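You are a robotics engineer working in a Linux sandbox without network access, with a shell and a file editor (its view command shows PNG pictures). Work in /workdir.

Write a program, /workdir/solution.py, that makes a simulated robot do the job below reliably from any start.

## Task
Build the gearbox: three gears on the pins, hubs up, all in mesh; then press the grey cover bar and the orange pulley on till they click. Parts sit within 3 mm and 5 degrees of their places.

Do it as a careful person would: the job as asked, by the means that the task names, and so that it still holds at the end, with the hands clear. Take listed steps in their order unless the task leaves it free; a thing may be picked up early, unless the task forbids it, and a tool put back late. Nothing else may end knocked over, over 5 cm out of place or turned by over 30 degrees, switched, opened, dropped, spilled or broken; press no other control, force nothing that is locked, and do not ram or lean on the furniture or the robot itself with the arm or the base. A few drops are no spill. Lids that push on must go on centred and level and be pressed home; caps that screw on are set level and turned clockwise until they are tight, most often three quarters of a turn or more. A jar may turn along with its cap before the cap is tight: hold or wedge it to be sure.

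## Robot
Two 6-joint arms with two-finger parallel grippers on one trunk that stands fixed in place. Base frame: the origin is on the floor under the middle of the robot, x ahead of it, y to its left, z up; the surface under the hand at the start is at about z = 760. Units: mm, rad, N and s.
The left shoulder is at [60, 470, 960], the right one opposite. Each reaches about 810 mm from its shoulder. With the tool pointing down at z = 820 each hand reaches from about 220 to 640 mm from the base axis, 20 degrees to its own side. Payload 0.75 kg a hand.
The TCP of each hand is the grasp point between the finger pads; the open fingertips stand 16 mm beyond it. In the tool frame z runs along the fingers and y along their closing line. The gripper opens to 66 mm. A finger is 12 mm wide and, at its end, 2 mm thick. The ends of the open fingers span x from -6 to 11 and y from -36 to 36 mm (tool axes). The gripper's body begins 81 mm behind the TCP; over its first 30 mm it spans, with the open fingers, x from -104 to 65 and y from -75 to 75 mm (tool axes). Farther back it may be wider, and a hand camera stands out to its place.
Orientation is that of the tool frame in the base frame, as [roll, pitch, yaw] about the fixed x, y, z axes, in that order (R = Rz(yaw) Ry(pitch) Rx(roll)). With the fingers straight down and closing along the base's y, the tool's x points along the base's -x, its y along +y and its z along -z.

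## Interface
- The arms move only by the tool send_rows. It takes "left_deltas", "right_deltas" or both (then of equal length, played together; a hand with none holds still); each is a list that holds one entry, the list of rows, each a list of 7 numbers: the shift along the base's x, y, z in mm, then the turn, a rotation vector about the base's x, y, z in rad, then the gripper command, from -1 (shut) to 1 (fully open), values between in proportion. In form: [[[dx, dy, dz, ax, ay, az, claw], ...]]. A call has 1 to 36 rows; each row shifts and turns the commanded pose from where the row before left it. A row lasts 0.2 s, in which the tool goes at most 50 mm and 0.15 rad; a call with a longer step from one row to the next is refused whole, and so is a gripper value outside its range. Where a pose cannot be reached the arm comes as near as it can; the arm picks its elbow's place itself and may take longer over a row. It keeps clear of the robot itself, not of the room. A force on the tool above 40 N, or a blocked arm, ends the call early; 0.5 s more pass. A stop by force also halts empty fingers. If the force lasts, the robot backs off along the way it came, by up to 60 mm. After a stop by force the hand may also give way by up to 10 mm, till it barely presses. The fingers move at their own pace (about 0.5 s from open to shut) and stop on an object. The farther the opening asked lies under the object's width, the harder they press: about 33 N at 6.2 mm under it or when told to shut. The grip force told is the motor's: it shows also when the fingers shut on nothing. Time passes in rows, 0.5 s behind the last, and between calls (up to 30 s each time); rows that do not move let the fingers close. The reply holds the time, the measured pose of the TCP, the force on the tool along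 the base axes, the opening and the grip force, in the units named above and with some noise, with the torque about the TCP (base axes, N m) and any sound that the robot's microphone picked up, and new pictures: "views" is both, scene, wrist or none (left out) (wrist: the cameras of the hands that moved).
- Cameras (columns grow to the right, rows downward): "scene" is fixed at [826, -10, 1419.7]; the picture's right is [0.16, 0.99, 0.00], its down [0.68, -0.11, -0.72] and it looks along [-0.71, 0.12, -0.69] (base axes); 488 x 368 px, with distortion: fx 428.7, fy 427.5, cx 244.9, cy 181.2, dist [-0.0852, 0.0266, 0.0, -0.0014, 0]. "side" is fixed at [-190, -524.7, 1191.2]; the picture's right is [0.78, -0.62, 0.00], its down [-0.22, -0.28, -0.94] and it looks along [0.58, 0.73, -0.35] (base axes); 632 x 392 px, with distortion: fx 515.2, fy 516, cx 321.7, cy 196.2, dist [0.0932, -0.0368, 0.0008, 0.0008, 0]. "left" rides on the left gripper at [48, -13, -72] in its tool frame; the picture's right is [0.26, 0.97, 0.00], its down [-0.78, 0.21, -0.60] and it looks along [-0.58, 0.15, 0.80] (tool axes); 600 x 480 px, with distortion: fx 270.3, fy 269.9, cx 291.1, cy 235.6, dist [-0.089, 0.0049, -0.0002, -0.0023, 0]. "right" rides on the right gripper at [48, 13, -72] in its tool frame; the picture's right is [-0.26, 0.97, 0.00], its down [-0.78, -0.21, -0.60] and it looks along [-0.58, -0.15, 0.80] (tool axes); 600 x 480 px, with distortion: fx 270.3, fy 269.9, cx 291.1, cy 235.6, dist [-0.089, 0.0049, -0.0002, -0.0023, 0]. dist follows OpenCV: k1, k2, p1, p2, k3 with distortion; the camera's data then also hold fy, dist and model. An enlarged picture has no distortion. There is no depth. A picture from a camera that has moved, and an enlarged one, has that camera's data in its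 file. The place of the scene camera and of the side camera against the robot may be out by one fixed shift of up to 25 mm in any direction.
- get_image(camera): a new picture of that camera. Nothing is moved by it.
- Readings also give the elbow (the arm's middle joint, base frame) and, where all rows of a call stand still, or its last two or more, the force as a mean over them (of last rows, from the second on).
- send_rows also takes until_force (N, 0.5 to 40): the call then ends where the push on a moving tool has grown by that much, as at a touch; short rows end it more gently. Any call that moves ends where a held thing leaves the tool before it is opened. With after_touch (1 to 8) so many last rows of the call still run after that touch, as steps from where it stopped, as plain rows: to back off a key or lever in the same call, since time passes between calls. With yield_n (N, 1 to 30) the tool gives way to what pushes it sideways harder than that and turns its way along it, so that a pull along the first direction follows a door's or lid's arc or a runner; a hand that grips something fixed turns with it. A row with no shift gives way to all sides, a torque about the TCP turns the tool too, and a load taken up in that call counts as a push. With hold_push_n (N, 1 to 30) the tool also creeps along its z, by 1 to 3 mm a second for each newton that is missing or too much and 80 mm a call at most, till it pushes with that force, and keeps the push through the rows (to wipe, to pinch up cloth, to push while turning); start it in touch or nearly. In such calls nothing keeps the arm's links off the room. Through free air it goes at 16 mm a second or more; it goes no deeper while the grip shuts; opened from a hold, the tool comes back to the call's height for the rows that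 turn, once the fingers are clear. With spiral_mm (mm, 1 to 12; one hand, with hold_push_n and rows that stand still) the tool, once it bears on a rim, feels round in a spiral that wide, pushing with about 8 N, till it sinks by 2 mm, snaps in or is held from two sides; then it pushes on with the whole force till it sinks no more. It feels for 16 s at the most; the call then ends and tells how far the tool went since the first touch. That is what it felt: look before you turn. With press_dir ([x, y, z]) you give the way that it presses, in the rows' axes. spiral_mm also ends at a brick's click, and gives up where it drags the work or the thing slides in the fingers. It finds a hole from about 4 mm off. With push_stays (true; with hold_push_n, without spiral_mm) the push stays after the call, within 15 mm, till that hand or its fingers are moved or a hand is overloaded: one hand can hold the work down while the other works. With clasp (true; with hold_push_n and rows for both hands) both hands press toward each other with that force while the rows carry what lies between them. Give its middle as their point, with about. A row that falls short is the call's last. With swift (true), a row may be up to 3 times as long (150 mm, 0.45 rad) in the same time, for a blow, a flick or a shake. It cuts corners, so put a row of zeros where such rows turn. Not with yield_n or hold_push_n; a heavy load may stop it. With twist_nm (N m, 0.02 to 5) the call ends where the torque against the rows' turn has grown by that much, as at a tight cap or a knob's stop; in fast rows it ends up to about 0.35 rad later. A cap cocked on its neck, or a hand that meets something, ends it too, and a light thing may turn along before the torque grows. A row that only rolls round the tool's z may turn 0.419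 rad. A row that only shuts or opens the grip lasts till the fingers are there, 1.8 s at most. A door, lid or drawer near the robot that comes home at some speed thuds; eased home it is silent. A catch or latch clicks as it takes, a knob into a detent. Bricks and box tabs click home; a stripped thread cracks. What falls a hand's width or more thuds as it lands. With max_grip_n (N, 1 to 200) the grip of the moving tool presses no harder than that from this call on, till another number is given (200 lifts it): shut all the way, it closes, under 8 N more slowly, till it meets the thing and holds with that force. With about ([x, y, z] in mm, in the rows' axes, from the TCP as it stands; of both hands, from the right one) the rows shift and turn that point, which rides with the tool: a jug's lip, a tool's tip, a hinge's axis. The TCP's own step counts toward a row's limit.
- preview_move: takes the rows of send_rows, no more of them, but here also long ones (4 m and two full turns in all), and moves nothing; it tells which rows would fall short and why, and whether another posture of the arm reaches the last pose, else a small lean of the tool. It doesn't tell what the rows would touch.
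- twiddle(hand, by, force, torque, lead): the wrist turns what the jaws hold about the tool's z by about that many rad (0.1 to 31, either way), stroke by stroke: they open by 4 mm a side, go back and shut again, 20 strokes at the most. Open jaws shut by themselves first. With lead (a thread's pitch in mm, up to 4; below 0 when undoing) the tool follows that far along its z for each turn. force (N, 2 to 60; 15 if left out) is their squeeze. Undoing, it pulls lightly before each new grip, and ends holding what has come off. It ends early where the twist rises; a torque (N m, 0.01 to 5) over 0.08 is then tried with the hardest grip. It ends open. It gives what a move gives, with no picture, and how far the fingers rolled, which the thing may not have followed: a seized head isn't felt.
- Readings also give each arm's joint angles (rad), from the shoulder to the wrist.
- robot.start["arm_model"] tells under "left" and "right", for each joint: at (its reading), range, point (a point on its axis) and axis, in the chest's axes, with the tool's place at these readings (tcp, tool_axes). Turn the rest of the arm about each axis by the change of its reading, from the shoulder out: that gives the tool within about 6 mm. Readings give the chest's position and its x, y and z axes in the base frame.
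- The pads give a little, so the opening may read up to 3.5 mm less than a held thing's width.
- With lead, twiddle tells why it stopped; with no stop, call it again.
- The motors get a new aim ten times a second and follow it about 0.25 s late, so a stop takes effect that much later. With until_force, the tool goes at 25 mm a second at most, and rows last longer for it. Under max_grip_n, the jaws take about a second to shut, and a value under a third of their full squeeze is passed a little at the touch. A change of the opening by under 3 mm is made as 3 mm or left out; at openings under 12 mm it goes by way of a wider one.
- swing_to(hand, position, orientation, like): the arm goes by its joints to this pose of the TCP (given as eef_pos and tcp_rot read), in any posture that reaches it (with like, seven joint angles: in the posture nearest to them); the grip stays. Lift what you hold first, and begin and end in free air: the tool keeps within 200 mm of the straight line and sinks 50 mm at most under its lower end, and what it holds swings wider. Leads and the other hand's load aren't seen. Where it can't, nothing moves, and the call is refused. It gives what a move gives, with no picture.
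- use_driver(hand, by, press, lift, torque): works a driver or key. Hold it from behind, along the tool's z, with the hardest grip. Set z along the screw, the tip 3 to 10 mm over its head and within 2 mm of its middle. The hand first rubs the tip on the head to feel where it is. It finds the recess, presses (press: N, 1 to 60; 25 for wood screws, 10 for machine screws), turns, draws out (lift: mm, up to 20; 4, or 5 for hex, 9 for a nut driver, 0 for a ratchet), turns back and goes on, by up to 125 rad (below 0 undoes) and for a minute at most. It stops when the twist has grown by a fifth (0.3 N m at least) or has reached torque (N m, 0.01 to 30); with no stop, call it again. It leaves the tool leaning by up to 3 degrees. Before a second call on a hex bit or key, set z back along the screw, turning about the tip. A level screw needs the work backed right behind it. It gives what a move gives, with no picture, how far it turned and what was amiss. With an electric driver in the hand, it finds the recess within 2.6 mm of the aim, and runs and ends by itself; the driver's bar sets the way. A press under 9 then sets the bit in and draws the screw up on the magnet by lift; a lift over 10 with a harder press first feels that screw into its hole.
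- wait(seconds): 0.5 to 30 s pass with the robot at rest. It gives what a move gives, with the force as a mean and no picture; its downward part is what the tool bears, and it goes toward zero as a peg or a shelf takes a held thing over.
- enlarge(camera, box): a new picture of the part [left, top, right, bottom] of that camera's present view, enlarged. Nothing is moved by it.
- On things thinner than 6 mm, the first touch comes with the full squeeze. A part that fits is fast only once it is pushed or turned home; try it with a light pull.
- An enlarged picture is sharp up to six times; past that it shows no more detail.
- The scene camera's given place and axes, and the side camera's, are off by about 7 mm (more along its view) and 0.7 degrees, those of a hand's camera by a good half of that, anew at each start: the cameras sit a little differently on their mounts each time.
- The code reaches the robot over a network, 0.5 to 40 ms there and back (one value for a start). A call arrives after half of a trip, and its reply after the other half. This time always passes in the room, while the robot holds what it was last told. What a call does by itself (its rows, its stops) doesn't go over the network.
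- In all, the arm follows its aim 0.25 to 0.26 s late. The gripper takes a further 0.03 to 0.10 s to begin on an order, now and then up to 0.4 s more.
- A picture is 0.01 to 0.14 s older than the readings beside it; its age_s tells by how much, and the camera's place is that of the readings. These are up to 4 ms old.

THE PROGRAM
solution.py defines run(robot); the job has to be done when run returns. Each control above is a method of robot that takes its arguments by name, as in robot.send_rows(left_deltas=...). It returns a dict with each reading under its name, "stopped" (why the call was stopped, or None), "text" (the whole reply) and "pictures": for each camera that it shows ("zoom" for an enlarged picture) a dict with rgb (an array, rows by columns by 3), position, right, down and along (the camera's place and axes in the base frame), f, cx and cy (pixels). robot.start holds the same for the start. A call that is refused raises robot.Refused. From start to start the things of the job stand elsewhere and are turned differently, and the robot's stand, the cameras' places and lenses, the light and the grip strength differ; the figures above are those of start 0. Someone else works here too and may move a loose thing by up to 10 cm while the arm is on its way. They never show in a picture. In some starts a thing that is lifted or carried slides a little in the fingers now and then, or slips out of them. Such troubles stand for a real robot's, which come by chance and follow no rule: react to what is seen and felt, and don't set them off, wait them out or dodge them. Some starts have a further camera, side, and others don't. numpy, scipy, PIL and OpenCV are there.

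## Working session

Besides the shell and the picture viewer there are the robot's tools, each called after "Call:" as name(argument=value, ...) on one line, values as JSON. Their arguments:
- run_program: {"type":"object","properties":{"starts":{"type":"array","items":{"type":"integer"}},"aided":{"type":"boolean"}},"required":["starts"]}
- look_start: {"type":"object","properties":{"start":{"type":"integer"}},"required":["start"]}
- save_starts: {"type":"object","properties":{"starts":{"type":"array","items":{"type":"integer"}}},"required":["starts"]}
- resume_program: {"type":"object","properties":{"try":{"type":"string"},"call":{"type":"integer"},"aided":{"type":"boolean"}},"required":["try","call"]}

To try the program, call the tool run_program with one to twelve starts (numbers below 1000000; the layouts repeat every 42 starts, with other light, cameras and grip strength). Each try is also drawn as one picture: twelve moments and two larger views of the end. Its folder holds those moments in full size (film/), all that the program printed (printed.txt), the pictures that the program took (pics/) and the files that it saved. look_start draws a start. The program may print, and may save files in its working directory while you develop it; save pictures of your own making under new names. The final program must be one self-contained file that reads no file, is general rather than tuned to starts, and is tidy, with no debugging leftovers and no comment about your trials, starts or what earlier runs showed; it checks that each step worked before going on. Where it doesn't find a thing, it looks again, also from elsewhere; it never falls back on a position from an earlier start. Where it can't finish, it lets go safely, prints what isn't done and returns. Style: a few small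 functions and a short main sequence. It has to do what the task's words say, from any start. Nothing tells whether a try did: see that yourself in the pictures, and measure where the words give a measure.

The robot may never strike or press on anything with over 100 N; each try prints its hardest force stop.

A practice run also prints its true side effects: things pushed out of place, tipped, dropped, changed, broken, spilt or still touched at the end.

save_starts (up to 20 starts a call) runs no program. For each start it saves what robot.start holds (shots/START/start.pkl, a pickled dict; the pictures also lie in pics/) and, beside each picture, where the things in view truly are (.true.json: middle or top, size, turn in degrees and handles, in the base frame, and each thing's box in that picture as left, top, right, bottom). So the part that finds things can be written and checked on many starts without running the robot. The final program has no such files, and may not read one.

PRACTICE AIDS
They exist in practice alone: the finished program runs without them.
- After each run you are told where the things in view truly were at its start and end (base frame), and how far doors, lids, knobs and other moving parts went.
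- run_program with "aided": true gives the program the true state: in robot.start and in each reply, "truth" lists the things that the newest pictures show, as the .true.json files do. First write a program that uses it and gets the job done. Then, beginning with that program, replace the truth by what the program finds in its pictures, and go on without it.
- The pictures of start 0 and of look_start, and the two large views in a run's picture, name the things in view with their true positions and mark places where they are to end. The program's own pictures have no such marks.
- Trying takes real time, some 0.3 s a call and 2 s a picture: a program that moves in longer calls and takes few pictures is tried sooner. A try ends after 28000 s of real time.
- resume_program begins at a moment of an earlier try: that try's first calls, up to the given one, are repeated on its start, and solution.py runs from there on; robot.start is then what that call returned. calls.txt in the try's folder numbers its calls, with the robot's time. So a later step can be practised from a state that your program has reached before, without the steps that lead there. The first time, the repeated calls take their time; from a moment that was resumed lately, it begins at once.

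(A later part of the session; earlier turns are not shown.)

```bash
cd /workdir; cat src/d_arm.py
```

```text
# ---------------------------------------------------------------- arms

def aim(position, yaw, lean):
    """The hand's pose with its camera behind it as it faces yaw, the fingertips leaning ahead."""
    return pose(position, (0, 0, yaw)) @ pose(turn=(0, np.pi - lean, 0))


def heading(T):
    return np.arctan2(-T[0, 1], T[1, 1])


def raised(T, height):
    return flat(z=height) @ T


def difference(A, B):
    """The shift and the turn that take A to B."""
    return np.r_[B[:3, 3] - A[:3, 3], turn_of(B @ inv(A))]


def nudged(T, change):
    return pose(change[:3]) @ about(T[:3, 3], change[3:]) @ T


def between(A, B, count):
    """So many even steps from A, the last of which is B."""
    return [nudged(A, difference(A, B) * k / count) for k in range(1, count + 1)]


class Camera:
    """A camera that stands fixed, `shift` away from where it is said to be."""

    def __init__(self, robot, name):
        self.robot, self.name = robot, name
        self.first = robot.start['pictures'][name]
        self.lens = View(self.first)
        self.shift = np.zeros(3)

    def place(self):
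        return pose(self.shift) @ self.lens.pose

    def develop(self, picture):
        view = View(picture)
        view.pose = pose(self.shift) @ view.pose
        return view

    def view(self):
        return self.develop(self.robot.get_image(camera=self.name)['pictures'][self.name])

    def zoom(self, points, margin):
        """An enlarged view of these points."""
        local = apply(inv(self.place()), points)
        xy = (local[:, :2] / np.maximum(local[:, 2:], 10)).clip(-1.3, 1.3)
        uv = xy * (1 + self.first.get('dist', [0])[0] * (xy ** 2).sum(1, keepdims=True)) * self.lens.f + self.lens.c
        pad = margin * self.lens.f[0] / max(local[:, 2].mean(), 50)
        low = np.clip(uv.min(0) - pad, 0, self.lens.size - 60)
        high = np.clip(uv.max(0) + pad, low + 59, self.lens.size - 1)
        reply = self.robot.enlarge(camera=self.name, box=[int(v) for v in (*low, *high)])
        return self.develop(reply['pictures']['zoom'])


class Hand(Camera):
    """An arm with its gripper and camera.

    The readings are out by `skew` and `lift`, which the pictures reveal. The soft joints come to
    rest off their command by `slack`. `load` is the part that is held, at `held` in the hand's
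    frame, and `source` is where the hand took it.
    """

    def __init__(self, robot, name):
        super().__init__(robot, name)
        self.shoulder = np.add(robot.start['chest position'], robot.start['arm_model'][name]['point'][1])
        self.side = np.sign(self.shoulder[1])
        self.tip = pose((3.5, 0, 16.5))
        self.skew, self.lift, self.slack = np.zeros(3), 0.0, np.zeros(6)
        self.load = self.held = self.source = None
        self.claw, self.clicks = 1.0, 0
        self.read(robot.start)
        self.command = self.tool
        self.mount = inv(self.tool) @ self.lens.pose

    def read(self, reply):
        turn = Rotation.from_euler('xyz', reply[self.name + '_tcp_rot']).as_rotvec()
        self.tool = pose(reply[self.name + '_eef_pos'], turn)
        self.width = reply[self.name + '_width']
        self.force = np.array(reply[self.name + '_contact_force'])
        self.clicks += any(sound in (reply.get('heard') or '') for sound in ('snap', 'click'))
        return reply

    @property
    def pose(self):
        return nudged(self.tool @ self.tip, (0, 0, self.lift, *self.skew))

    @property
    def lean(self):
        return np.arcsin(flat(yaw=heading(self.pose))[:3, 0] @ self.pose[:3, 2])

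    def place(self):
        return self.pose @ inv(self.tip) @ self.mount

    def bodies(self):
        return [(self.pose, fingers(self.width) + [GRIPPER])]

    def develop(self, picture):
        view = View(picture)
        self.tool = view.pose @ inv(self.mount)
        view.pose = self.place()
        view.blockers = self.blockers(self.pose)
        return view

    def blockers(self, T):
        return [(T, fingers(self.width))] + ([(T @ self.held, self.load.solids)] if self.load else [])

    def unseen(self, T, marks, bodies=()):
        """The share of these points that the camera would not show with the hand at T."""
        view = copy.copy(self.lens)
        view.pose, view.blockers = T @ inv(self.tip) @ self.mount, self.blockers(T) + list(bodies)
        return 1 - view.shows(marks).mean()

    def calibrate(self, shape, T, known):
        """Corrects the readings so that a thing seen at T has its known turn and height; returns its new pose."""
        seen = inv(self.pose) @ T
        turn = np.cross(T[:3, 2], known[:3, 2]) + UP * (0 if shape.round else wrap(yaw_of(known) - yaw_of(T), np.pi))
        self.skew = turn_of(pose(turn=turn) @ pose(turn=self.skew))
        self.lift += (known - self.pose @ seen)[2, 3]
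        return self.pose @ seen

    def locate(self, shape, T):
        """Finds a thing that should be near T and corrects the readings by it."""
        found = find(self, shape, [T], spot(self, shape, T, 50, 0.21))
        if found is None:
            raise Trouble(f'the {shape.name} is not where it was')
        return self.calibrate(shape, found, T)

    def bearing(self, point):
        return np.arctan2(*(point - self.shoulder)[1::-1])

    def command_for(self, goal):
        return nudged(goal, self.slack - (0, 0, self.lift, *self.skew)) @ inv(self.tip)

    def send(self, rows, **manner):
        for first in range(0, len(rows), 36):
            part = [[float(v) for v in (*row, self.claw)] for row in rows[first:first + 36]]
            reply = self.read(self.robot.send_rows(**{self.name + '_deltas': [part]}, **manner))
            if reply['stopped'] or 'out of reach' in reply['text']:
                self.command = self.command_for(self.pose)
                break
        if self.load and self.width < self.load.grip - 6:
            part, self.load = self.load, None
            raise Trouble(f'the {part.name} is not in the hand')
        return reply

    def move(self, *goals, step=30.0):
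        """Goes through these poses in straight lines, by at most step (mm) a row."""
        return self.steer([self.command_for(goal) for goal in goals], step)

    def rise(self, height, step=8.0):
        """Goes straight up or down from the last command."""
        return self.steer([raised(self.command, height)], step)

    def steer(self, commands, step):
        rows = []
        for goal in commands:
            change = difference(self.command, goal)
            for left in range(int(max(norm(change[:3]) / step, norm(change[3:]) / 0.12)) + 1, 0, -1):
                row = difference(self.command, goal) / left
                rows.append(np.r_[row[:3].round(1), np.radians(np.degrees(row[3:]).round(2))])
                self.command = nudged(self.command, rows[-1])
        return self.send(rows)

    def open(self, width):
        self.claw = float(np.clip(width / 33 - 1, -1, 1))
        return self.send([np.zeros(6)] * 2)

    def push(self, force, **manner):
        self.send([np.zeros(6)] * 12, hold_push_n=force, press_dir=[0, 0, -1], **manner)

    def ease(self):
        """Takes off what is left of a push."""
        for _ in range(8):
            if self.force[2] < 6:
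                break
            self.rise(0.6 * self.force[2], 4)
        self.command = self.command_for(self.pose)

    def learn(self, goal, gain=1.0):
        """Takes in how far the hand has come to rest from the goal that it was sent to."""
        self.slack += gain * difference(self.pose, goal)

    def land(self, goal, height=20.0):
        """Comes down on the goal with every joint turning slowly and the same way each time, so
        that the joints' friction leaves the same offset and a correction carries over."""
        over = raised(goal, height)
        ahead = flat(yaw=self.bearing(goal[:3, 3]))[:3, 0]
        aside = about(self.shoulder, 0.025 * UP) @ pose(-14 * ahead) @ over
        aside = about(apply(aside, (0, 0, -216)), -0.03 * (ahead + UP)) @ aside
        return self.move(over, over, aside, aside, *between(aside, over, 10), *between(over, goal, 10))

    def settle(self, goal, look, heights, tolerance, clear=20.0):
        """Lands at these heights over the goal, which look() measures anew each time, until it is on it."""
        for height in heights:
            self.land(raised(goal, height), clear)
            self.learn(raised(goal, height), 1.0 if height else 0.75)
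            goal = look()
            miss = (abs(inv(goal) @ self.pose)[:3, 3] / tolerance).max()
            log('settle', height, (inv(goal) @ self.pose)[:3, 3].round(1), self.force)
            if miss < 1:
                break
        if miss > 2:
            raise Trouble(f'the {self.name} hand does not settle')

    def travel(self, goal, height=TABLE + 115):
        """Goes up, across and down to the goal, rolling the way that the wrist can."""
        start = raised(self.pose, max(height - self.pose[2, 3], 0))
        end = raised(goal, max(height - goal[2, 3], 0))
        roll = [wrap(heading(T) - self.bearing(T[:3, 3])) for T in (start, end)]
        swing = roll[1] - roll[0] + self.bearing(end[:3, 3]) - self.bearing(start[:3, 3])
        path = between(start, about(end[:3, 3], -swing * UP) @ end, 6)
        return self.move(start, start, *[about(T[:3, 3], swing * k / 6 * UP) @ T for k, T in enumerate(path, 1)], goal)

    def park(self, y=370):
        x, z, lean = (310, TABLE + 75, max(self.lean, 0)) if self.load else (260, 980, 0)
        goal = aim((x, y * self.side, z), -0.5 * self.side, lean)
        if norm(difference(self.pose, goal)[:3]) > 30:
            self.travel(goal)

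    def effort(self, T, reach=582):
        """How awkward this pose is for the arm; infinite where it is out of reach."""
        wrist = apply(T, (0, 0, -216))
        span, bearing = norm(wrist - self.shoulder), self.bearing(wrist)
        if not 200 < span < reach:
            return np.inf
        slope = np.arcsin((wrist - self.shoulder)[2] / span) - np.arccos((span ** 2 + 300 ** 2 - 306 ** 2) / (600 * span))
        bend = np.arccos(flat(yaw=bearing)[:3, 0] @ T[:3, 2] * np.cos(slope) + T[2, 2] * np.sin(slope))
        roll = abs(wrap(heading(T) - self.bearing(T[:3, 3])))
        if not 0.35 < bend < 2.0 or roll > 2.5:
            return np.inf
        return max(span - 535, 0) / 20 + max(span - 565, 0) / 4 + 0.5 * roll + 2 * np.arccos(-T[2, 2].clip(-1, 1))

    def find_fingertips(self):
        """Measures where the camera sees the open fingers, against more backgrounds if need be."""
        self.open(66)
        brightest = 0
        for y in (370, 290, 450, 210):
            self.park(y)
            view = self.view()
            view.image = brightest = np.maximum(brightest, view.image)
            view.blockers = []
            starts = [self.pose @ pose((x, 0, z)) for x, z in itertools.product((0, -5, 5), (0, -7, 7))]
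            fits = [fit(view, lambda eye: finger_edges(eye, self.width), T, (8, 6, 4, 3, 2, 1, 1), [1e6] * 3) for T in starts]
            T, quality = best(fits)
            if quality > 0.85:
                break
        if quality < 0.6:
            raise Trouble(f'the {self.name} camera does not show the fingers')
        self.tip = self.tip @ pose((inv(self.pose) @ T)[:3, 3])
        log('fingers', y, round(quality, 2), self.tip[:3, 3].round(1))

    def grip(self, part, T):
        """Shuts on the part at T, which comes to the middle between the fingers."""
        self.load, self.held, self.source = part, inv(self.pose) @ T, self.pose
        self.held[1, 3] = 0
        self.open(0)

    def let_go(self, by):
        self.ease()
        part, self.load = self.load, None
        self.open(part.grip + by)
        self.rise(40)

    def set_down(self, goal):
        """Lays the load on the bench with the hand at the goal."""
        self.travel(raised(goal, 60))
        self.land(raised(goal, 25))
        self.learn(raised(goal, 25))
        self.move(raised(goal, -6), step=2)
        log('down', show(self.pose @ self.held), self.force)
        self.let_go(16)

    def see_load(self):
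        """Measures anew where the held part sits between the fingers."""
        view = self.zoom(apply(self.pose @ self.held, self.load.corners), 5)
        view.blockers.pop()
        self.held = inv(self.pose) @ follow(view, self.load, self.pose @ self.held)

    def carrying(self, T, facing):
        """The hand's pose that has its load at T; a round load is turned so that the hand faces as asked."""
        goal = T @ inv(self.held)
        return about(T[:3, 3], UP * wrap(facing - heading(goal))) @ goal if self.load.round else goal

    def placing(self, T, bodies=()):
        """The least effort of having the load at T, and the way that the hand then faces."""
        goals = [self.carrying(T, self.bearing(T[:3, 3]) + turn) for turn in TURNS]
        points = hand_points(self.load.grip + 16)
        return min((self.effort(goal, 595) + crowding(apply(goal, points), bodies), heading(goal)) for goal in goals)
```

```bash
cd /workdir; cat src/a_geo.py src/b_shapes.py src/e_plan.py
```

```text
"""Builds the gearbox: three gears on their pins, then the cover bar and the pulley pressed on.

Every pose is a 4x4 matrix in mm. A part's frame lies in the middle of its underside; a hand's
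frame lies between its fingertips. Poses are measured by fitting edge models to the pictures.
"""
import copy
import itertools
from collections import namedtuple
from contextlib import suppress

import cv2
import numpy as np
from numpy.linalg import inv, norm
from scipy.spatial import ConvexHull
from scipy.spatial.transform import Rotation
from scipy.stats import siegelslopes

TABLE = 760.0
UP = np.array([0.0, 0.0, 1.0])


class Trouble(Exception):
    """A step did not work out."""


# ---------------------------------------------------------------- geometry

def unit(v):
    return v / (norm(v, axis=-1, keepdims=True) + 1e-12)


def pose(shift=(0, 0, 0), turn=(0, 0, 0)):
    """The pose with this position and this rotation vector."""
    T = np.eye(4)
    T[:3, :3] = cv2.Rodrigues(np.array(turn, float))[0]
    T[:3, 3] = shift
    return T


def flat(x=0.0, y=0.0, z=0.0, yaw=0.0):
    return pose((x, y, z), (0, 0, yaw))


def about(point, turn):
    return pose(point, turn) @ pose(-np.asarray(point))


def apply(T, points):
    return np.asarray(points, float) @ T[:3, :3].T + T[:3, 3]


def turn_of(T):
    return Rotation.from_matrix(T[:3, :3]).as_rotvec()


def yaw_of(T):
    return np.arctan2(T[1, 0], T[0, 0])


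def on_bench(T):
    return flat(*T[:2, 3], TABLE, yaw_of(T))


def upright(T):
    return flat(*T[:3, 3], yaw_of(T))


def tilt_of(T):
    return np.arccos(np.clip(T[2, 2], -1, 1))


def wrap(angle, period=2 * np.pi):
    return (angle + period / 2) % period - period / 2


class Solid:
    """A convex body, given by its corners."""

    def __init__(self, corners):
        self.corners = np.array(corners, float)
        self.planes = np.unique(ConvexHull(self.corners).equations.round(6), axis=0)

    def distance(self, points):
        return (points @ self.planes[:, :3].T + self.planes[:, 3]).max(-1)

    def hides(self, eye, points, margin):
        a = self.planes[:, :3] @ eye + self.planes[:, 3] - margin
        b = points @ self.planes[:, :3].T + self.planes[:, 3] - margin
        t = a / (a - b + 1e-12)
        enter = np.where(a > 0, np.where(b > 0, 2, t), 0).max(-1)
        return enter < np.where((a <= 0) & (b > 0), t, 1).min(-1)


def cylinder(x, r, z0, z1):
    a = np.arange(20) * np.pi / 10
    return Solid([(x + r * np.cos(t), r * np.sin(t), z) for t in a for z in (z0, z1)])


def block(xs, ys, zs):
    return Solid(list(itertools.product(xs, ys, zs)))


def hidden(eye, points, bodies, margin):
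    """Which points lie behind one of the bodies, each a pair of a pose and its solids."""
    out = np.zeros(points.shape[:-1], bool)
    for T, solids in bodies:
        local_eye, local = apply(inv(T), eye), apply(inv(T), points)
        for solid in solids:
            out |= solid.hides(local_eye, local, margin)
    return out


# ---------------------------------------------------------------- edge models
# An edge point is a row of: place, direction, outward normal, and the cue, which is the way
# that the colour inside differs from the colour outside (zero where any difference will do).

ANY, LIGHT, DARK = np.zeros(3), np.ones(3) / 3, -np.ones(3) / 3
BRASS = np.array([0.6, 0.3, -0.9])


def edge_rows(points, directions, normals, cue):
    return np.hstack(np.broadcast_arrays(points, directions, normals, cue))


def ring(x, z, r, cue, y=0.0):
    a = np.linspace(0, 2 * np.pi, max(14, int(6 * r)), endpoint=False)
    normals = np.c_[np.cos(a), np.sin(a), 0 * a]
    return edge_rows([x, y, z] + r * normals, np.cross(UP, normals), normals, cue)


def line(start, end, normal, cue, gap=1.5):
    start, end = np.array(start, float), np.array(end, float)
    n = max(2, int(norm(end - start) / gap))
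    points = start + (np.arange(n)[:, None] + 0.5) / n * (end - start)
    return edge_rows(points, unit(end - start), np.array(normal, float), cue)


def flanks(eye, start, end, r, cue, facing=(), gap=1.5):
    """The outline of a rod as seen from the eye; of a rounded edge, the side that is open."""
    axis = unit(np.subtract(end, start))
    sight = eye - start - axis * ((eye - start) @ axis)
    near = min(r / norm(sight), 1)
    rows = [np.zeros((0, 12))]
    for side in (1, -1):
        n = unit(sight) * near + side * np.cross(axis, unit(sight)) * np.sqrt(1 - near ** 2)
        if all(n @ np.array(f) > -0.15 for f in facing):
            rows.append(line(start + r * n, end + r * n, n, cue, gap))
    return np.vstack(rows)


def tooth_outline(count):
    """Corners of a toothed wheel of module 1, as complex numbers."""
    root, tip = count / 2 - 1.1 + 0.9j, count / 2 + 1 + 0.41j
    tooth = np.array([np.conj(root), np.conj(tip), tip, root])
    return (tooth * np.exp(2j * np.pi * np.arange(count) / count)[:, None]).ravel()


def teeth(count, z, cue):
    corners = tooth_outline(count)
    sides = np.roll(corners, -1) - corners
    side = np.repeat(np.arange(len(corners)), np.tile([2, 1, 2, 1], count))
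    p = corners[side] + sides[side] * np.tile([0.3, 0.7, 0.5, 0.3, 0.7, 0.5], count)
    directions = unit(np.c_[sides.real, sides.imag, 0 * sides.real])[side]
    return edge_rows(np.c_[p.real, p.imag, z + 0 * p.real], directions, np.cross(directions, UP), cue)


def within_teeth(count, points):
    p = points[..., 0] + 1j * points[..., 1]
    p = abs(p) * np.exp(1j * wrap(np.angle(p), 2 * np.pi / count)) - (count / 2 - 1.1)
    return (p.real < 0) | ((p.real < 2.1) & (abs(p.imag) < 0.9 - 0.233 * p.real))


class Shape:
    """What is known of a thing: `tint` is how its colour stands out from the bench, `face` the
    height of its broad top, `seat` its place on the base, `entry` the height over that place at
    which it meets the tips of the pins, and `grip` the width that it is held by."""
    teeth = 0
    round = True

    def __init__(self, name, tint, face, solids, seat=None, entry=None, grip=None):
        self.name, self.tint, self.face, self.solids = name, np.array(tint), face, solids
        self.seat, self.entry, self.grip = seat, entry, grip
        self.corners = np.vstack([solid.corners for solid in solids])
        self.radius = norm(self.corners[:, :2], axis=1).max()
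        self.height = self.corners[:, 2].max()
        spread = np.outer(np.abs(self.corners[:, :2]).max(0) + 12, np.linspace(-1, 1, 5))
        self.marks = np.array(list(itertools.product(*spread, [face])))

    def outline(self, eye):
        return self.fixed_outline(eye)

    def fixed_outline(self, eye):
        """The edge points that help to place the base once the thing is on it."""
        return np.zeros((0, 12))

    def edges(self, eye):
        """The edge points that the thing itself does not hide from the eye."""
        rows = self.outline(eye)
        return rows[~hidden(eye, rows[:, :3], [(np.eye(4), self.solids)], -0.1)]


class Gear(Shape):
    def __init__(self, name, tint, count, x, z, shaft=False):
        hub = [cylinder(0, 6, 5, 20), cylinder(0, 4.45, 20, 32)] if shaft else [cylinder(0, 8, 5, 16)]
        super().__init__(name, tint, 5, [cylinder(0, count / 2, 0, 5)] + hub, flat(x, 0, z), 64 - z, 12 if shaft else 13)
        self.teeth, self.shaft, self.shaded = count, shaft, count == 36
        self.rims = np.vstack([teeth(count, height, self.tint) for height in (0, 5)])

    def outline(self, eye):
        beside = self.rims[:, :3] + 0.25 * self.rims[:, 6:9]
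        sight = (eye - beside) / (eye - beside)[:, 2:]
        passing = beside + sight * (np.linspace(0, 5, 11)[:, None, None] - beside[:, 2:])
        rim = self.rims[~within_teeth(self.teeth, passing).any(0) | (self.rims[:, 2] > 0) & self.shaded]
        top = ring(0, 33, 3.5, ANY) if self.shaft else ring(0, 16, 2.25, DARK)
        return np.vstack([rim, top, self.fixed_outline(eye)])

    def fixed_outline(self, eye):
        if not self.shaft:
            return np.zeros((0, 12))
        return np.vstack([flanks(eye, (0, 0, 6), (0, 0, 20), 6, ANY), flanks(eye, (0, 0, 22), (0, 0, 31), 4.45, ANY)])


class Pulley(Shape):
    def outline(self, eye):
        return np.vstack([ring(0, 12, 17, ANY), ring(0, 12, 4.74, ANY), ring(0, 0, 17, ANY)])


class Bar(Shape):
    round = False
    holes = ((-71, 3.03), (-28, 2.16), (1, 2.16), (34, 6.4), (72, 3.03))

    def fixed_outline(self, eye):
        rows = [ring(x, 8, r, ANY) for x, r in self.holes]
        for s in (1, -1):
            rows += [line((-80, 12 * s, 8), (80, 12 * s, 8), (0, s, 0), ANY, 3),
                     line((80 * s, -12, 8), (80 * s, 12, 8), (s, 0, 0), ANY)]
            if s * eye[1] > 0.5 * eye[2]:
                rows += [line((-80, 12 * s, 0), (80, 12 * s, 0), (0, 0, -1), ANY, 4)]
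                rows += [line((x, 12 * s, 0), (x, 12 * s, 8), (x / 80, 0, 0), ANY, 1) for x in (-80, 80)]
        return np.vstack(rows)


class Base(Shape):
    """The base with the parts that are on it so far."""
    round = False
    pins = ((-28, 32), (1, 39), (34, 46))
    posts = (-71, 72)

    def __init__(self, parts=()):
        solids = [block((-82, 82), (-34, 34), (0, 29)), cylinder(-52, 7, 30, 37.5)]
        for x, collar in self.pins:
            solids += [cylinder(x, 2, collar, 62), cylinder(x, 4.85, 30, collar - 0.4)]
        for x in self.posts:
            solids += [cylinder(x, 5, 30, 56), cylinder(x, 2.95, 56, 67)]
        solids += [Solid(apply(part.seat, solid.corners)) for part in parts for solid in part.solids]
        super().__init__('base', DARK * 1.5, 30, solids)
        self.parts = tuple(parts)
        self.marks = np.vstack([self.marks] + [apply(part.seat, part.marks) for part in parts[-1:]])

    def outline(self, eye):
        rows = []
        for x, collar in self.pins:
            foot, top = ring(x, 30, 4.85, BRASS), ring(x, collar - 0.4, 4.85, BRASS)
            towards = (foot[:, 6:9] * (eye - foot[:, :3])).sum(1) > 0
            rows += [foot[towards], top[~towards], ring(x, 64, 1.2, LIGHT),
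                     flanks(eye, (x, 0, collar + 1), (x, 0, 60), 2, ANY),
                     flanks(eye, (x, 0, 30.3), (x, 0, collar - 0.7), 4.85, BRASS)]
        for x in self.posts:
            rows += [flanks(eye, (x, 0, 31), (x, 0, 54.5), 5, ANY), flanks(eye, (x, 0, 58), (x, 0, 65), 2.95, ANY)]
        for s in (1, -1):
            rows += [flanks(eye, (-80, 32 * s, 27), (80, 32 * s, 27), 3, DARK, [(0, s, 0), UP], 3.5),
                     flanks(eye, (80 * s, -32, 27), (80 * s, 32, 27), 3, DARK, [(s, 0, 0), UP], 3)]
            for t in (1, -1):
                rows += [ring(75 * s, 30.45, 2.2, LIGHT, 28 * t),
                         flanks(eye, (80 * s, 32 * t, 6), (80 * s, 32 * t, 27), 3, DARK, [(s, 0, 0), (0, t, 0)], 2)]
        for part in self.parts:
            shift = part.seat[:3, 3]
            rows.append(part.fixed_outline(eye - shift) + np.r_[shift, np.zeros(9)])
        return np.vstack(rows)


WHITE = Gear('white gear', (-0.6, 0, 1.6), 36, -28, 32)
RED = Gear('red gear', (0.8, -0.8, 0), 44, 1, 39)
BLUE = Gear('blue gear', (-0.7, 0, 0.7), 52, 34, 46, shaft=True)
BAR = Bar('cover bar', (-1.5, 0, 1.7), 8, [block((-80, 80), (-12, 12), (0, 8))], flat(0, 0, 57.5), 11.5, 24)
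PULLEY = Pulley('pulley', (0.5, 0.3, -0.8), 12, [cylinder(0, 17, 0, 12)], flat(34, 0, 66), 13, 34)
PARTS = (WHITE, RED, BLUE, BAR, PULLEY)
GRIPPER = block((-107, 62), (-75, 75), (-200, -97))
STAND = (np.eye(4), [block((-250, 190), (-700, 700), (780, 837))])


def fingers(width):
    """The two fingers as solids in the hand's frame."""
    half = width / 2
    return [Solid([(x, s * (half + y), -t) for t in (0, 62)
                   for x in (-5 - 0.4 * t, 5 + 0.22 * t) for y in (0, 1.6 + 0.45 * t)]) for s in (1, -1)]


def finger_edges(eye, width):
    rows = []
    for s in (1, -1):
        y = s * width / 2
        rows.append(line((5, y + 1.6 * s, 0), (10, y + 12.35 * s, -25), (0, s, 0), DARK))
        if s * (y - eye[1]) > 6:
            rows += [line((-5, y, 0), (-14.25, y + 2.5 * s, -25), (-0.3, -s, 0), DARK),
                     line((-4.9, y, 0), (4.9, y, 0), (0, -s, 0), DARK, 1)]
    return np.vstack(rows)


# ---------------------------------------------------------------- planning

Grasp = namedtuple('Grasp', 'effort hand lean facing')
TURNS = np.array([0, 0.5, -0.5, 1, -1, 1.5, -1.5])
AWKWARD = 6.0
LEANS = (-0.2, -0.1, 0.0, 0.1, 0.2, 0.3, 0.4, 0.5)


def easiest(ways):
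    """Of these ways, each a tuple that begins with its effort, the one with the least."""
    return min(ways, key=lambda way: way[0])


def grasp_pose(part, T, lean, facing):
    """The hand's pose on a part at T: round its hub or its sides, just above the surface below."""
    if not part.round:
        facing += wrap(yaw_of(T) - facing, np.pi)
    height = 1.5 + 5 * abs(np.sin(lean)) + (part.face if part.teeth else 0)
    return pose(T[:3, 3], np.cross(UP, T[:3, 2])) @ aim(height * UP, facing, lean)


def hand_points(width):
    """Points on the fingers, the camera and the gripper's body, in the hand's frame."""
    rods = [np.linspace(low, high, 8) for f in fingers(width) for low, high in zip(f.corners[:4], f.corners[4:])]
    camera = itertools.product((30, 45, 62), range(-40, 41, 10), [-75])
    body = itertools.product(range(-107, 63, 13), range(-75, 76, 15), [-97])
    return np.vstack(rods + [list(camera), list(body)])


def clearance(points, bodies):
    return min((solid.distance(apply(inv(T), points)).min() for T, solids in bodies for solid in solids), default=np.inf)


def crowding(points, bodies):
    """The effort that the bodies near these points add; infinite where they would be hit."""
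    gap = clearance(points, bodies)
    return max(18 - gap, 0) / 4 if gap > 3 else np.inf


def grasps(hand, part, T, lean, bodies=()):
    """The ways in which a hand with this lean can be on a part at T, clear of the bodies."""
    if part.round:
        facings = hand.bearing(T[:3, 3]) + TURNS
    else:
        facings = yaw_of(T) + np.array([0, np.pi])
    points = hand_points(part.grip + 16)
    found = []
    for facing in facings:
        goal = grasp_pose(part, T, lean, facing)
        effort = hand.effort(goal)
        if effort < np.inf:
            effort += crowding(apply(goal, points), bodies)
        found.append(Grasp(effort, hand, lean, facing))
    return found


def best_carry(hands, part, start, end, bodies, seated):
    """The easiest way for one hand to take a part from start to end: its effort and both grasps."""
    ways = []
    for hand, lean in itertools.product(hands, LEANS):
        lasts = grasps(hand, part, end, lean, () if seated else bodies)
        if min(grasp.effort for grasp in lasts) < np.inf:
            firsts = grasps(hand, part, start, lean, bodies)
            pairs = itertools.product(firsts, lasts) if part.round else zip(firsts, lasts)
            ways += [(first.effort + last.effort, first, last) for first, last in pairs]
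    return easiest(ways + [(np.inf, None, None)])


def viewpoint(hand, shape, T, lean, facing):
    """Where the hand, with this lean and facing, has a near and full view of a thing at T."""
    ways = []
    for x, y, back in itertools.product((-15, 5, 25, 45), range(-120, 121, 30), range(90, 251, 20)):
        goal = aim(T[:3, 3] + UP * shape.face, facing, lean) @ pose((x, y, -back))
        if goal[2, 3] > TABLE + 115:
            cost = min(hand.effort(goal, 595), 20) + back / 50 + abs(y) / 100
            ways.append((cost + 14 * hand.unseen(goal, apply(T, shape.marks)), goal))
    return easiest(ways)[1]


def lookout_pose(hand, origin, bodies):
    """Where the hand has a near view of both ends of the base from the side, well clear of the bodies."""
    target, points = apply(origin, (0, 0, 55)), hand_points(66)
    marks = apply(origin, list(itertools.product((-90, -60, 60, 90), (-30, 30), (25, 65, 105))))
    ways = []
    for turn, lean, x, back in itertools.product(np.arange(-5, 6) / 5, (0.4, 0.55, 0.7), (-10, 15), range(150, 331, 30)):
        goal = aim(target, hand.bearing(target) + turn, lean) @ pose((x, 0, -back))
        effort = hand.effort(goal)
        if effort < np.inf and clearance(apply(goal, points), bodies + [STAND]) > 45:
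            askew = np.cos(heading(goal) - yaw_of(origin)) ** 2
            ways.append((effort + back / 40 + 3 * askew + 12 * hand.unseen(goal, marks, bodies), goal))
    if not ways:
        raise Trouble('the other hand cannot get a view of the base')
    return easiest(ways)[1]
```

```bash
cd /workdir; cat src/c_vision.py src/x_dbg.py; cat dev/sub.py dev/exp_head.py
```

```text
# ---------------------------------------------------------------- vision

SURE, LIKELY = 0.64, 0.52  # shares of a model's edges that agree with the picture


class View:
    """One picture without distortion, its camera's pose and the bodies that stand in the way."""

    def __init__(self, picture):
        self.f = np.array([picture['f'], picture.get('fy', picture['f'])])
        self.c = np.array([picture['cx'], picture['cy']])
        rgb = np.ascontiguousarray(picture['rgb'])
        if 'dist' in picture:
            K = np.array([[self.f[0], 0, self.c[0]], [0, self.f[1], self.c[1]], [0, 0, 1]])
            rgb = cv2.undistort(rgb, K, np.array(picture['dist'], float))
        self.image = cv2.GaussianBlur(rgb.astype(np.float32), (0, 0), 0.7)
        self.size = np.array(rgb.shape[1::-1])
        axes = Rotation.from_matrix(np.array([picture[k] for k in ('right', 'down', 'along')]).T)
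        self.pose = pose(picture['position'], axes.as_rotvec())
        self.blockers = []

    @property
    def eye(self):
        return self.pose[:3, 3]

    def pixels(self, points):
        local = apply(inv(self.pose), points)
        return local[..., :2] / np.maximum(local[..., 2:], 1) * self.f + self.c

    def colours(self, pixels):
        grid = pixels.reshape(len(pixels), -1, 2).clip(-9, 9999).astype(np.float32)
        found = cv2.remap(self.image, grid, None, cv2.INTER_LINEAR, borderMode=cv2.BORDER_REPLICATE)
        return found.reshape(pixels.shape[:-1] + (3,))

    def shows(self, points):
        pixels = self.pixels(points)
        inside = ((pixels > 3) & (pixels < self.size - 4)).all(-1)
        return inside & ~hidden(self.eye, points, self.blockers, 0.8)

    def grain(self, point):
        """The size of a pixel at this point, in mm."""
        return max(apply(inv(self.pose), point)[2], 20) / self.f[0]


def variant(view, shape, T, yaw, depth, tilt):
    """T turned, moved along the line of sight by a fraction of its distance, and tilted."""
    centre = apply(T, (0, 0, shape.face))
    sight = centre - view.eye
    return pose(sight * depth) @ about(centre, unit(np.cross(sight, T[:3, 2])) * tilt) @ T @ flat(yaw=yaw)


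def scan(view, shape, T, span, step, options, outlines, count):
    """Slides the shape's outline in each of its variants over the plane of its top face, within
    span of T, and returns the best matches as pairs of the shifted T and the variant's options."""
    plane = T @ flat(z=shape.face)
    eye = apply(inv(plane), view.eye)
    half = int((1.2 * shape.radius + (0.5 if shape.teeth and step < 1 else 25)) / step)
    reach = (np.broadcast_to(span, 2) / step).astype(int)
    x, y = np.meshgrid(*[np.arange(-r - half, r + half + 1) * step for r in reach])
    points = apply(plane, np.dstack([x, y, 0 * x]))
    colours = cv2.GaussianBlur(view.colours(view.pixels(points)), (0, 0), 1.0)
    slope = np.array(np.gradient(colours @ shape.tint)) / (colours.mean(2) + 30)
    slope *= cv2.erode(view.shows(points).astype(np.uint8), np.ones((3, 3))) / (norm(slope, axis=0) + 0.03)
    inflow = -(np.gradient(slope[0], axis=0) + np.gradient(slope[1], axis=1)).astype(np.float32)
    best, which = -np.ones(2 * reach[::-1] + 1), np.zeros(2 * reach[::-1] + 1, int)
    for i, option in enumerate(options):
        guess = variant(view, shape, T, *option)
        mask = np.zeros((2 * half + 1, 2 * half + 1), np.uint8)
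        for corners in outlines:
            ray = apply(inv(plane) @ guess, corners) - eye
            polygon = (((eye - ray * eye[2] / ray[:, 2:])[:, :2] / step + half) * 16).astype(np.int32)
            convex = np.ptp(corners[:, 2]) > 0
            cv2.fillPoly(mask, [cv2.convexHull(polygon) if convex else polygon], 255, cv2.LINE_8, 4)
        mask = cv2.GaussianBlur(mask.astype(np.float32) / 255, (0, 0), 0.6)
        score = cv2.matchTemplate(inflow, mask, cv2.TM_CCORR) / (norm(np.gradient(mask), axis=0).sum() + 1)
        which[score > best] = i
        best = np.maximum(best, score)
    found = []
    for _ in range(count):
        row, col = np.unravel_index(best.argmax(), best.shape)
        shift = plane[:3, :2] @ ((col, row) - reach) * step
        found.append((pose(shift) @ T, options[which[row, col]]))
        gap = 8 if step > 1 else 3
        best[max(row - gap, 0):row + gap + 1, max(col - gap, 0):col + gap + 1] = -1
    return found


def spot(camera, shape, T, span, swing=np.pi / 2, plausible=lambda guess: True):
    """Yields likely poses of a shape that lies in T's plane, within span and swing of it, the best first."""
    yaws = [0] if shape.round else np.arange(-swing, swing, 0.07)
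    options = list(itertools.product(yaws, (-0.06, 0, 0.06), [0]))
    outlines = [solid.corners for solid in shape.solids]
    found = scan(camera.view(), shape, T, span, 2.0 if shape.round else 3.0, options, outlines, 40)
    yield from itertools.islice(filter(plausible, (G @ flat(yaw=option[0]) for G, option in found)), 5)


def match(view, T, edges, reach):
    """For each edge point, the plane through the eye that holds the nearest like edge, and a weight."""
    points = apply(T, edges[:, :3])
    uv = view.pixels(points)
    along = unit(view.pixels(points + 0.1 * edges[:, 3:6] @ T[:3, :3].T) - uv)
    out = along[:, ::-1] * (1, -1)
    out *= np.sign(((view.pixels(points + 0.1 * edges[:, 6:9] @ T[:3, :3].T) - uv) * out).sum(1))[:, None]
    k = int(reach / view.grain(points.mean(0))) + 2
    steps = np.arange(-k - 2.0, k + 3)
    strip = uv[:, None, None] + steps[:, None, None] * out[:, None, None] + np.c_[[-1, 0, 1]] * along[:, None, None]
    profile = view.colours(strip).mean(2)
    change = (profile[:, :-2] - profile[:, 2:]) / (profile.mean((1, 2), keepdims=True) + 60)
    cue = edges[:, None, 9:]
    answer = np.where(cue.any(2), (change * cue).sum(2), norm(change, axis=2) / 1.7)
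    i = (answer[:, 1:-1] * (1 - 0.5 * (steps[2:-2] / k) ** 2)).argmax(1)
    before, peak, after = (answer[np.arange(len(i)), i + d] for d in range(3))
    offset = i - k + np.clip(0.5 * (before - after) / np.minimum(before - 2 * peak + after, -1e-6), -0.5, 0.5)
    seen = (uv + offset[:, None] * out - view.c) / view.f
    planes = unit(np.c_[out, -(out * seen).sum(1)]) @ view.pose[:3, :3].T
    return planes, np.clip((peak - 0.015) / 0.05, 0, 1) * (peak >= np.maximum(before, after))


def fit(view, edges_of, T, reaches, stiffness):
    """Draws the pose T onto the picture's edges, against a stiffness of its turn about each axis.
    Returns it with the share of the edges that agree."""
    first, quality, hold = T, 0.0, np.r_[stiffness, [0.01] * 3]
    for k, reach in enumerate(reaches):
        if k % 3 == 0:
            edges = edges_of(apply(inv(T), view.eye))
            edges = edges[view.shows(apply(T, edges[:, :3]))]
        if len(edges) < 30:
            return T, 0.0
        planes, weight = match(view, T, edges, reach)
        grain = view.grain(T[:3, 3])
        for _ in range(4):
            points = apply(T, edges[:, :3])
            centre = points.mean(0)
            miss = (planes * (points - view.eye)).sum(1)
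            w = weight / (1 + (miss / max(reach / 4, grain / 2)) ** 2)
            J = np.c_[np.cross(points - centre, planes) / 50, planes]
            drift = np.r_[50 * turn_of(T @ inv(first)), 0, 0, 0]
            d = -np.linalg.solve(J.T @ (J * w[:, None]) + np.diag(hold), J.T @ (w * miss) + hold * drift)
            T = pose(d[3:]) @ about(centre, d[:3] / 50) @ T
        quality = ((np.abs(miss) < 0.12 + 0.7 * grain) & (weight > 0.3)).sum() / (len(edges) + 5)
    strayed = norm(turn_of(T @ inv(first))) > 0.3 or norm(T[:3, 3] - first[:3, 3]) > 0.25 * norm(first[:3, 3] - view.eye)
    return (first, 0.0) if strayed else (T, quality)


def best(results, enough=1.0):
    """The best of these pairs of a pose and its quality, or the first that is good enough."""
    found = None, -1.0
    for result in results:
        found = max(found, result, key=lambda pair: pair[1])
        if found[1] > enough:
            break
    return found


def track(view, shape, T, slack, steadiness=0.02):
    """Refines a pose that is known to within slack (mm); steadiness is the trust in its tilt."""
    reaches = [r for r in (8, 6, 4, 3, 2, 1.5, 1) if r <= slack] + [0.7, 0.5, 0.3]
    return fit(view, shape.edges, T, reaches, (steadiness, steadiness, 0.02))


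def hunt(view, shape, T, span, steadiness=0.02):
    """Refines the pose of a long thing that may be out by span (mm) across the line of sight."""
    shifts = itertools.product(np.arange(-span, span + 1, 7), repeat=2)
    rough = best(track(view, shape, pose(view.pose[:3, :2] @ shift) @ T, 6, max(steadiness, 0.2)) for shift in shifts)
    return best([rough] + [track(view, shape, rough[0] @ flat(x), 3, steadiness) for x in (-5, 0, 5)])


def measure(view, shape, T):
    """Refines a rough pose, which may be off by some mm and, for a long thing, end for end."""
    if not shape.round:
        return best((best(hunt(view, shape, variant(view, shape, T, yaw, depth, 0), 7) for yaw in (0, np.pi))
                     for depth in (0, 0.06, -0.06)), SURE)
    yaws, step, outline = [0], 0.6, shape.corners
    if shape.teeth:
        corners = tooth_outline(shape.teeth)
        yaws, step = np.arange(4) * np.pi / 2 / shape.teeth, 0.35
        outline = np.c_[corners.real, corners.imag, shape.face + 0 * corners.real]
    options = list(itertools.product(yaws, np.arange(-0.09, 0.1, 0.03), (-0.06, 0, 0.06)))
    return best(track(view, shape, variant(view, shape, G, *option), 1 if shape.teeth else 1.5)
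                for G, option in scan(view, shape, T, 7, step, options, [outline], 3))


def find(camera, shape, *guesses):
    """Looks closely at these lists of guesses in turn; returns the shape's pose or None."""
    T, quality = best((measure(camera.zoom(apply(guess, shape.corners), 14), shape, guess)
                       for guess in itertools.chain(*guesses)), SURE)
    return T if quality > LIKELY else None


def follow(view, shape, T, steadiness=0.02):
    """The pose of a thing that was at T a moment ago."""
    found = track(view, shape, T, 1.5, steadiness)
    if found[1] < 0.68:
        found = best([found, measure(view, shape, T) if shape.round else hunt(view, shape, T, 14, steadiness)])
    if found[1] < 0.45:
        raise Trouble(f'the {shape.name} is not where it was')
    return found[0]


class BenchMap:
    """Where a view shows the bare bench, and how its near edge runs."""

    def __init__(self, view):
        y, x = np.meshgrid(np.arange(-450.0, 450, 3), np.arange(120.0, 650, 3))
        points = np.dstack([x, y, TABLE + 0 * x])
        colours = cv2.GaussianBlur(view.colours(view.pixels(points)), (0, 0), 1.0)
        light = colours.mean(2)
        hue = colours / (light[..., None] + 1)
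        middle = (abs(x - 400) < 90) & (abs(y) < 250)
        bare = view.shows(points) & (light > 0.5 * np.median(light[middle]))
        bare &= norm(hue - np.median(hue[middle], axis=0), axis=2) < 0.2
        bare = cv2.morphologyEx(bare.astype(np.uint8), cv2.MORPH_OPEN, np.ones((9, 9)))
        _, patches = cv2.connectedComponents(bare)
        bare &= patches == np.bincount(patches[bare > 0], minlength=1).argmax()
        self.slope, self.edge = siegelslopes(x[bare.argmax(0), 0][50:250], y[0, 50:250])
        self.gaps = 3 * cv2.distanceTransform(bare, cv2.DIST_L2, 5)

    def inside(self, T):
        """How far a pose lies behind the near edge."""
        return T[0, 3] - self.edge - self.slope * T[1, 3]

    def room(self, points):
        """How far these points are from anything that is not bare bench."""
        cells = ((points[:, :2] - (120, -450)) / 3).clip(0, np.array(self.gaps.shape) - 1).astype(int)
        return self.gaps[cells[:, 0], cells[:, 1]].min()


import pickle
np.set_printoptions(suppress=True,linewidth=200,precision=2)
BASE=Base();NAMES={'gearbox base':BASE,'white gear':WHITE,'red gear':RED,'blue gear':BLUE,'cover bar':BAR,'pulley':PULLEY}
def truths(o): return {NAMES[t['name']]:flat(*t['centre'][:2],t['foot_top_z'][0],np.radians(t['yaw'])) for t in o.get('truth',[]) if t['name'] in NAMES}
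_n=[0]
def snap(view,items,text='',sc=1.3):
    im=cv2.resize(view.image[:,:,::-1].clip(0,255).astype(np.uint8),None,fx=sc,fy=sc,interpolation=cv2.INTER_CUBIC)
    def P(p):return tuple(int(x) for x in ((np.clip(p,-3000,3000)+.5)*sc-.5)*16)
    for T,sol in view.blockers:
        for s in sol:cv2.polylines(im,[cv2.convexHull(np.array([P(p) for p in view.pixels(apply(T,s.corners))]))],True,(255,255,0),1,cv2.LINE_AA,4)
    for sh,T in items:
        eye=apply(inv(T),view.eye);E=sh.edges(eye);E=E[view.shows(apply(T,E[:,:3]))]
        if len(E)==0:continue
        pl,w=match(view,T,E,.3);W=apply(T,E[:,:3]);ok=(np.abs((pl*(W-view.eye)).sum(1))<.12+.7*view.grain(T[:3,3]))&(w>.3)
        for p,o in zip(view.pixels(W),ok):cv2.circle(im,P(p),14,(0,255,0) if o else (255,0,255),-1,cv2.LINE_AA,4)
    cv2.putText(im,text,(4,36),0,.55,(0,255,255),1)
    cv2.imwrite(f'd{_n[0]:03d}.jpg',im);_n[0]+=1
def show(T): return f'{T[:3,3]} {np.degrees(turn_of(T))}'
def tail(o):
    L=[l for l in o['text'].split('\n') if not l.startswith(('left','right','chest','t:','stops so far')) and l.strip()]
    return ' / '.join(L).replace('; the commanded pose is now the measured one','').replace('(the readings are from after the stop)','')[:260]

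STOP=False
_q=[];_G={}
def log(kind,*a):
    if kind=='watch':
        hand,job,rel=a;B=job.origin;r=flat(yaw=yaw_of(B)-hand.bearing(B[:3,3]))[:3,:3]@rel[:3,3]
        a=('rel',r.round(1),np.degrees(rel[:2,2]).round(1),f'yaw {np.degrees(yaw_of(rel)):.1f} F',hand.force)
        t,b=_G.get(hand.load.name),_G.get('gearbox base')
        if t and b:
            e=np.array(t['centre'])-UP*t['size'][2]/2-apply(flat(*b['centre'][:2],760,np.radians(b['yaw']))@hand.load.seat,(0,0,0))
            a+=('true',(flat(yaw=-hand.bearing(B[:3,3]))[:3,:3]@e).round(1),t['tilt'])
    with open('log.txt','a') as f:print(f'c{_G["calls"]} #{_n[0]-1}',kind,*a,'q',' '.join(f'{q:.2f}' for q in _q[-8:]),file=f)
    if kind in('trouble:','heard'):print(f'c{_G["calls"]} #{_n[0]-1}',*a)
    _q.clear()
def keep(view,shape,T0,T,q,kind):
    pickle.dump(dict(jpg=cv2.imencode('.jpg',view.raw,[1,97])[1],f=view.f,c=view.c,pose=view.pose,blockers=[(B,[s.corners for s in S]) for B,S in view.blockers],name=shape.name,parts=len(getattr(shape,'parts',())),T0=T0,T=T,q=q,kind=kind),open(f'k{_n[0]:03d}.pkl','wb'))
    snap(view,[(shape,T)],f'{kind} {shape.name} {q:.2f}',1);_q.append(q)
_init=View.__init__
def _vinit(s,p):
    _init(s,p);s.raw=np.ascontiguousarray(p['rgb'])
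    if 'dist' in p:s.raw=cv2.undistort(s.raw,np.array([[s.f[0],0,s.c[0]],[0,s.f[1],s.c[1]],[0,0,1]]),np.array(p['dist'],float))
View.__init__=_vinit
_measure,_follow=measure,follow
def measure(view,shape,T):
    r=_measure(view,shape,T)
    if not _G.get('in'):keep(view,shape,T,*r,'measure')
    return r
def follow(view,shape,T,*a):
    _G['in']=1
    try:r=_follow(view,shape,T,*a);keep(view,shape,T,r,fit(view,shape.edges,r,[.3],[100]*3)[1],'follow');return r
    except Trouble:keep(view,shape,T,T,0,'lost');raise
    finally:_G['in']=0
def debug_start(robot,job):
    _G['calls']=0
    class P:
        start=robot.start;Refused=robot.Refused
        def __getattr__(s,k):
            def f(**kw):
                _G['calls']+=1;o=getattr(robot,k)(**kw)
                for t in o.get('truth',[]):_G[t['name']]=t
                if k=='send_rows' and tail(o):log('heard' if 'heard' in o or 'limit' in o['text'] else 'said',tail(o))
                return o
            return f
    for c in [job.scene]+job.hands:c.robot=P()

RESUME=None
_run=run;_Job=Job
def run(robot):
    global Job
    if 'arm_model' not in robot.start or RESUME is not None:
        st=dict(robot.start);st['pictures']={c:robot.get_image(camera=c)['pictures'][c] for c in('scene','left','right')}
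        st['arm_model']={h:{'point':[0,[60,y,0]]} for h,y in(('left',470),('right',-470))};st['chest position']=[0,0,960]
        class R:
            start=st;Refused=robot.Refused
            def __getattr__(s,k):return getattr(robot,k)
        def Job(r):
            j=_Job(r);j.base=Base(PARTS[:RESUME]);return j
        return _run(R())
    return _run(robot)
def sub(p,*pairs):
    s=open(p).read()
    for a,b in pairs:
        assert s.count(a)==1,(p,a,s.count(a))
        s=s.replace(a,b)
    open(p,'w').write(s)
def block(p,start,end,new):
    s=open(p).read();assert s.count(start)==1,(start,s.count(start));i=s.index(start);j=s.index(end,i+1)
    open(p,'w').write(s[:i]+new+s[j:])
import numpy as np
np.set_printoptions(suppress=True,precision=1,linewidth=200)
def rep(o,h,tag):
    t={x['name']:x for x in o.get('truth',[])}
    s=' '.join(f"{n[:6]}{t[n]['centre']} t{t[n]['tilt']}" for n in('pulley','gearbox base','cover bar') if n in t)
    print(tag,np.array(o[h+'_eef_pos']),np.degrees(o[h+'_tcp_rot']),'F',o[h+'_contact_force'],'M',o[h+'_torque'],o.get('heard',''),o['stopped'],s)
def rows(robot,h,r,**k):
    return robot.send_rows(**{h+'_deltas':[r]},views='wrist',**k)
```

```bash
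cd /workdir; ls runs/029_start30 | head -8; grep -n -i -E "heard|snap|press|trouble|placed|plan" runs/029_start30/log.txt | cut -c1-220 | head -90
```

```text
calls.txt
d000.jpg
d001.jpg
d002.jpg
d003.jpg
d004.jpg
d005.jpg
d006.jpg
4:c27 #8 plan white gear right 0.2 0.0 q 
11:c59 #21 plan white gear left 0.3 0.5 q 
26:c104 #44 placed white gear [0.19 0.66 0.97] [-0.12  0.04 -1.86] q 0.71 0.88
28:c111 #49 plan red gear right 0.2 0.0 q 
35:c142 #61 plan red gear left 0.3 0.5 q 
47:c181 #81 placed red gear [0.29 0.32 0.52] [-0.26 -0.06 -3.33] q 0.73 0.86
49:c187 #85 plan blue gear left 0.1 0.0 q 
60:c223 #103 placed blue gear [0.2  0.43 1.07] [ 0.6  -0.14 -2.98] q 0.80 0.80
62:c228 #106 plan cover bar left 0.3 -0.6 q 
63:c234 #108 trouble: the cover bar is not where it was q 0.92 0.00
65:c241 #112 plan cover bar left 0.4 -0.6 q 
70:c255 #117 trouble: the cover bar is not in the hand q 
72:c261 #120 plan cover bar left 0.4 -0.4 q 
85:c306 #148 placed cover bar [-0.01 -0.09 -0.01] [-0.05 -0.02 -0.  ] q 0.88 0.84
88:c316 #151 press 12 [-1.4  3.  13.2] [ 1.05 -1.07 -7.13] q 
89:c317 #151 press 20 [-4.6  6.3 20.5] [ 1.27 -1.09 -7.14] q 
90:c318 #151 press 26 [-3.6  4.5 28.3] [ 1.51 -1.11 -7.08] q 
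91:c319 #151 press 30 [-4.9  5.1 33.1] [ 1.6  -1.07 -7.16] q 
92:c320 #151 press 30 [-8.4  7.2 33.6] [ 1.57 -1.06 -7.22] q 
93:c321 #151 press 30 [-9.3  8.2 33.6] [ 1.5  -1.03 -7.26] q 
94:c326 #151 trouble: the cover bar does not click q 
96:c334 #155 placed cover bar [ 0.03 -0.1   0.02] [-0.04 -0.15  0.13] q 0.86 0.85
99:c344 #158 press 12 [-1.4  2.  14. ] [-0.11 -0.91 -7.15] q 
100:c345 #158 press 20 [-2.1  1.9 20.3] [ 0.02 -1.01 -7.19] q 
101:c346 #158 press 26 [-6.3  6.1 24.7] [ 0.09 -0.99 -7.14] q 
102:c347 #158 press 30 [-6.1  6.4 32. ] [ 0.23 -1.   -7.2 ] q 
103:c348 #158 press 30 [-6.5  7.4 31.2] [ 0.18 -0.76 -7.28] q 
104:c349 #158 press 30 [-7.5  7.  34.6] [ 0.26 -0.75 -7.39] q 
105:c355 #158 trouble: the cover bar does not click q 
107:c363 #162 placed cover bar [ 0.04 -0.07 -0.08] [-0.15 -0.15  0.12] q 0.85 0.84
110:c373 #165 press 12 [-1.3  2.4 13. ] [ 0.94 -0.26 -6.99] q 
111:c374 #165 press 20 [-7.9  7.9 18.8] [ 1.11 -0.39 -7.03] q 
112:c375 #165 press 26 [-4.9  6.  26.9] [ 1.35 -0.34 -6.96] q 
113:c376 #165 press 30 [-2.6  2.4 29.1] [ 1.33 -0.33 -6.92] q 
114:c377 #165 press 30 [-5.1  4.5 35.4] [ 1.5  -0.3  -7.03] q 
115:c378 #165 press 30 [-7.4  6.8 31.8] [ 1.4  -0.21 -6.98] q 
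116:c384 #165 trouble: the cover bar does not click q 
118:c392 #169 placed cover bar [-0.   -0.07 -0.18] [-0.26 -0.19  0.15] q 0.88 0.84
121:c402 #172 press 12 [-2.5  3.2 13.3] [-0.21 -0.54 -7.48] q 
122:c403 #172 press 20 [-3.9  4.4 21.5] [-0.05 -0.52 -7.39] q 
123:c404 #172 press 26 [-4.4  5.1 26.2] [ 0.08 -0.48 -7.32] q 
124:c405 #172 press 30 [-6.3  5.3 27.2] [ 0.04 -0.43 -7.3 ] q 
125:c406 #172 press 30 [-5.6  6.4 28.3] [ 0.07 -0.5  -7.34] q 
126:c407 #172 press 30 [-6.3  6.4 35.2] [ 0.25 -0.48 -7.45] q 
127:c412 #172 trouble: the cover bar does not click q 
129:c420 #176 placed cover bar [-0.02  0.03 -0.07] [-0.   -0.06  0.04] q 0.83 0.83
132:c430 #179 press 12 [-5.2  6.2  9.8] [ 2.11 -0.43 -7.32] q 
133:c431 #179 press 20 [-2.   2.5 19.7] [ 2.45 -0.49 -7.34] q 
134:c432 #179 press 26 [-3.8  3.7 26.2] [ 2.62 -0.48 -7.4 ] q 
135:c433 #179 press 30 [-8.7  7.6 27.8] [ 2.6  -0.53 -7.53] q 
136:c434 #179 press 30 [-6.2  5.9 34.5] [ 2.66 -0.46 -7.68] q 
137:c435 #179 press 30 [-5.9  6.2 35.7] [ 2.91 -0.75 -7.41] q 
138:c441 #179 trouble: the cover bar does not click q 
140:c449 #183 placed cover bar [0.   0.05 0.  ] [ 0.15 -0.16  0.13] q 0.83 0.84
143:c459 #186 press 12 [-6.1  6.1 13.8] [ 1.61 -0.73 -7.1 ] q 
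144:c460 #186 press 20 [-5.4  5.2 20.5] [ 1.85 -0.86 -7.16] q 
145:c461 #186 press 26 [-1.2  1.2 27.8] [ 2.08 -0.82 -7.23] q 
146:c462 #186 press 30 [-6.6  7.2 31.4] [ 2.02 -0.88 -7.23] q 
147:c463 #186 press 30 [-9.6  9.  31. ] [ 2.09 -0.83 -7.25] q 
148:c464 #186 press 30 [-9.3  8.9 35.3] [ 1.95 -0.81 -7.26] q 
149:c470 #186 trouble: the cover bar does not click q 
151:c478 #190 placed cover bar [0.   0.04 0.02] [-0.   -0.12  0.1 ] q 0.84 0.84
154:c488 #193 press 12 [-6.3  7.1 10.8] [ 0.14 -0.85 -7.26] q 
155:c489 #193 press 20 [-5.6  5.8 19.4] [ 0.38 -0.96 -7.28] q 
156:c490 #193 press 26 [-1.   0.5 27.4] [ 0.57 -0.96 -7.34] q 
157:c491 #193 press 30 [-7.6  8.3 29.9] [ 0.57 -0.95 -7.36] q 
158:c492 #193 press 30 [-8.2  9.4 34.1] [ 0.6  -0.94 -7.37] q 
159:c493 #193 press 30 [-9.5  7.8 35.7] [ 0.57 -1.02 -7.29] q 
160:c499 #193 trouble: the cover bar does not click q 
```

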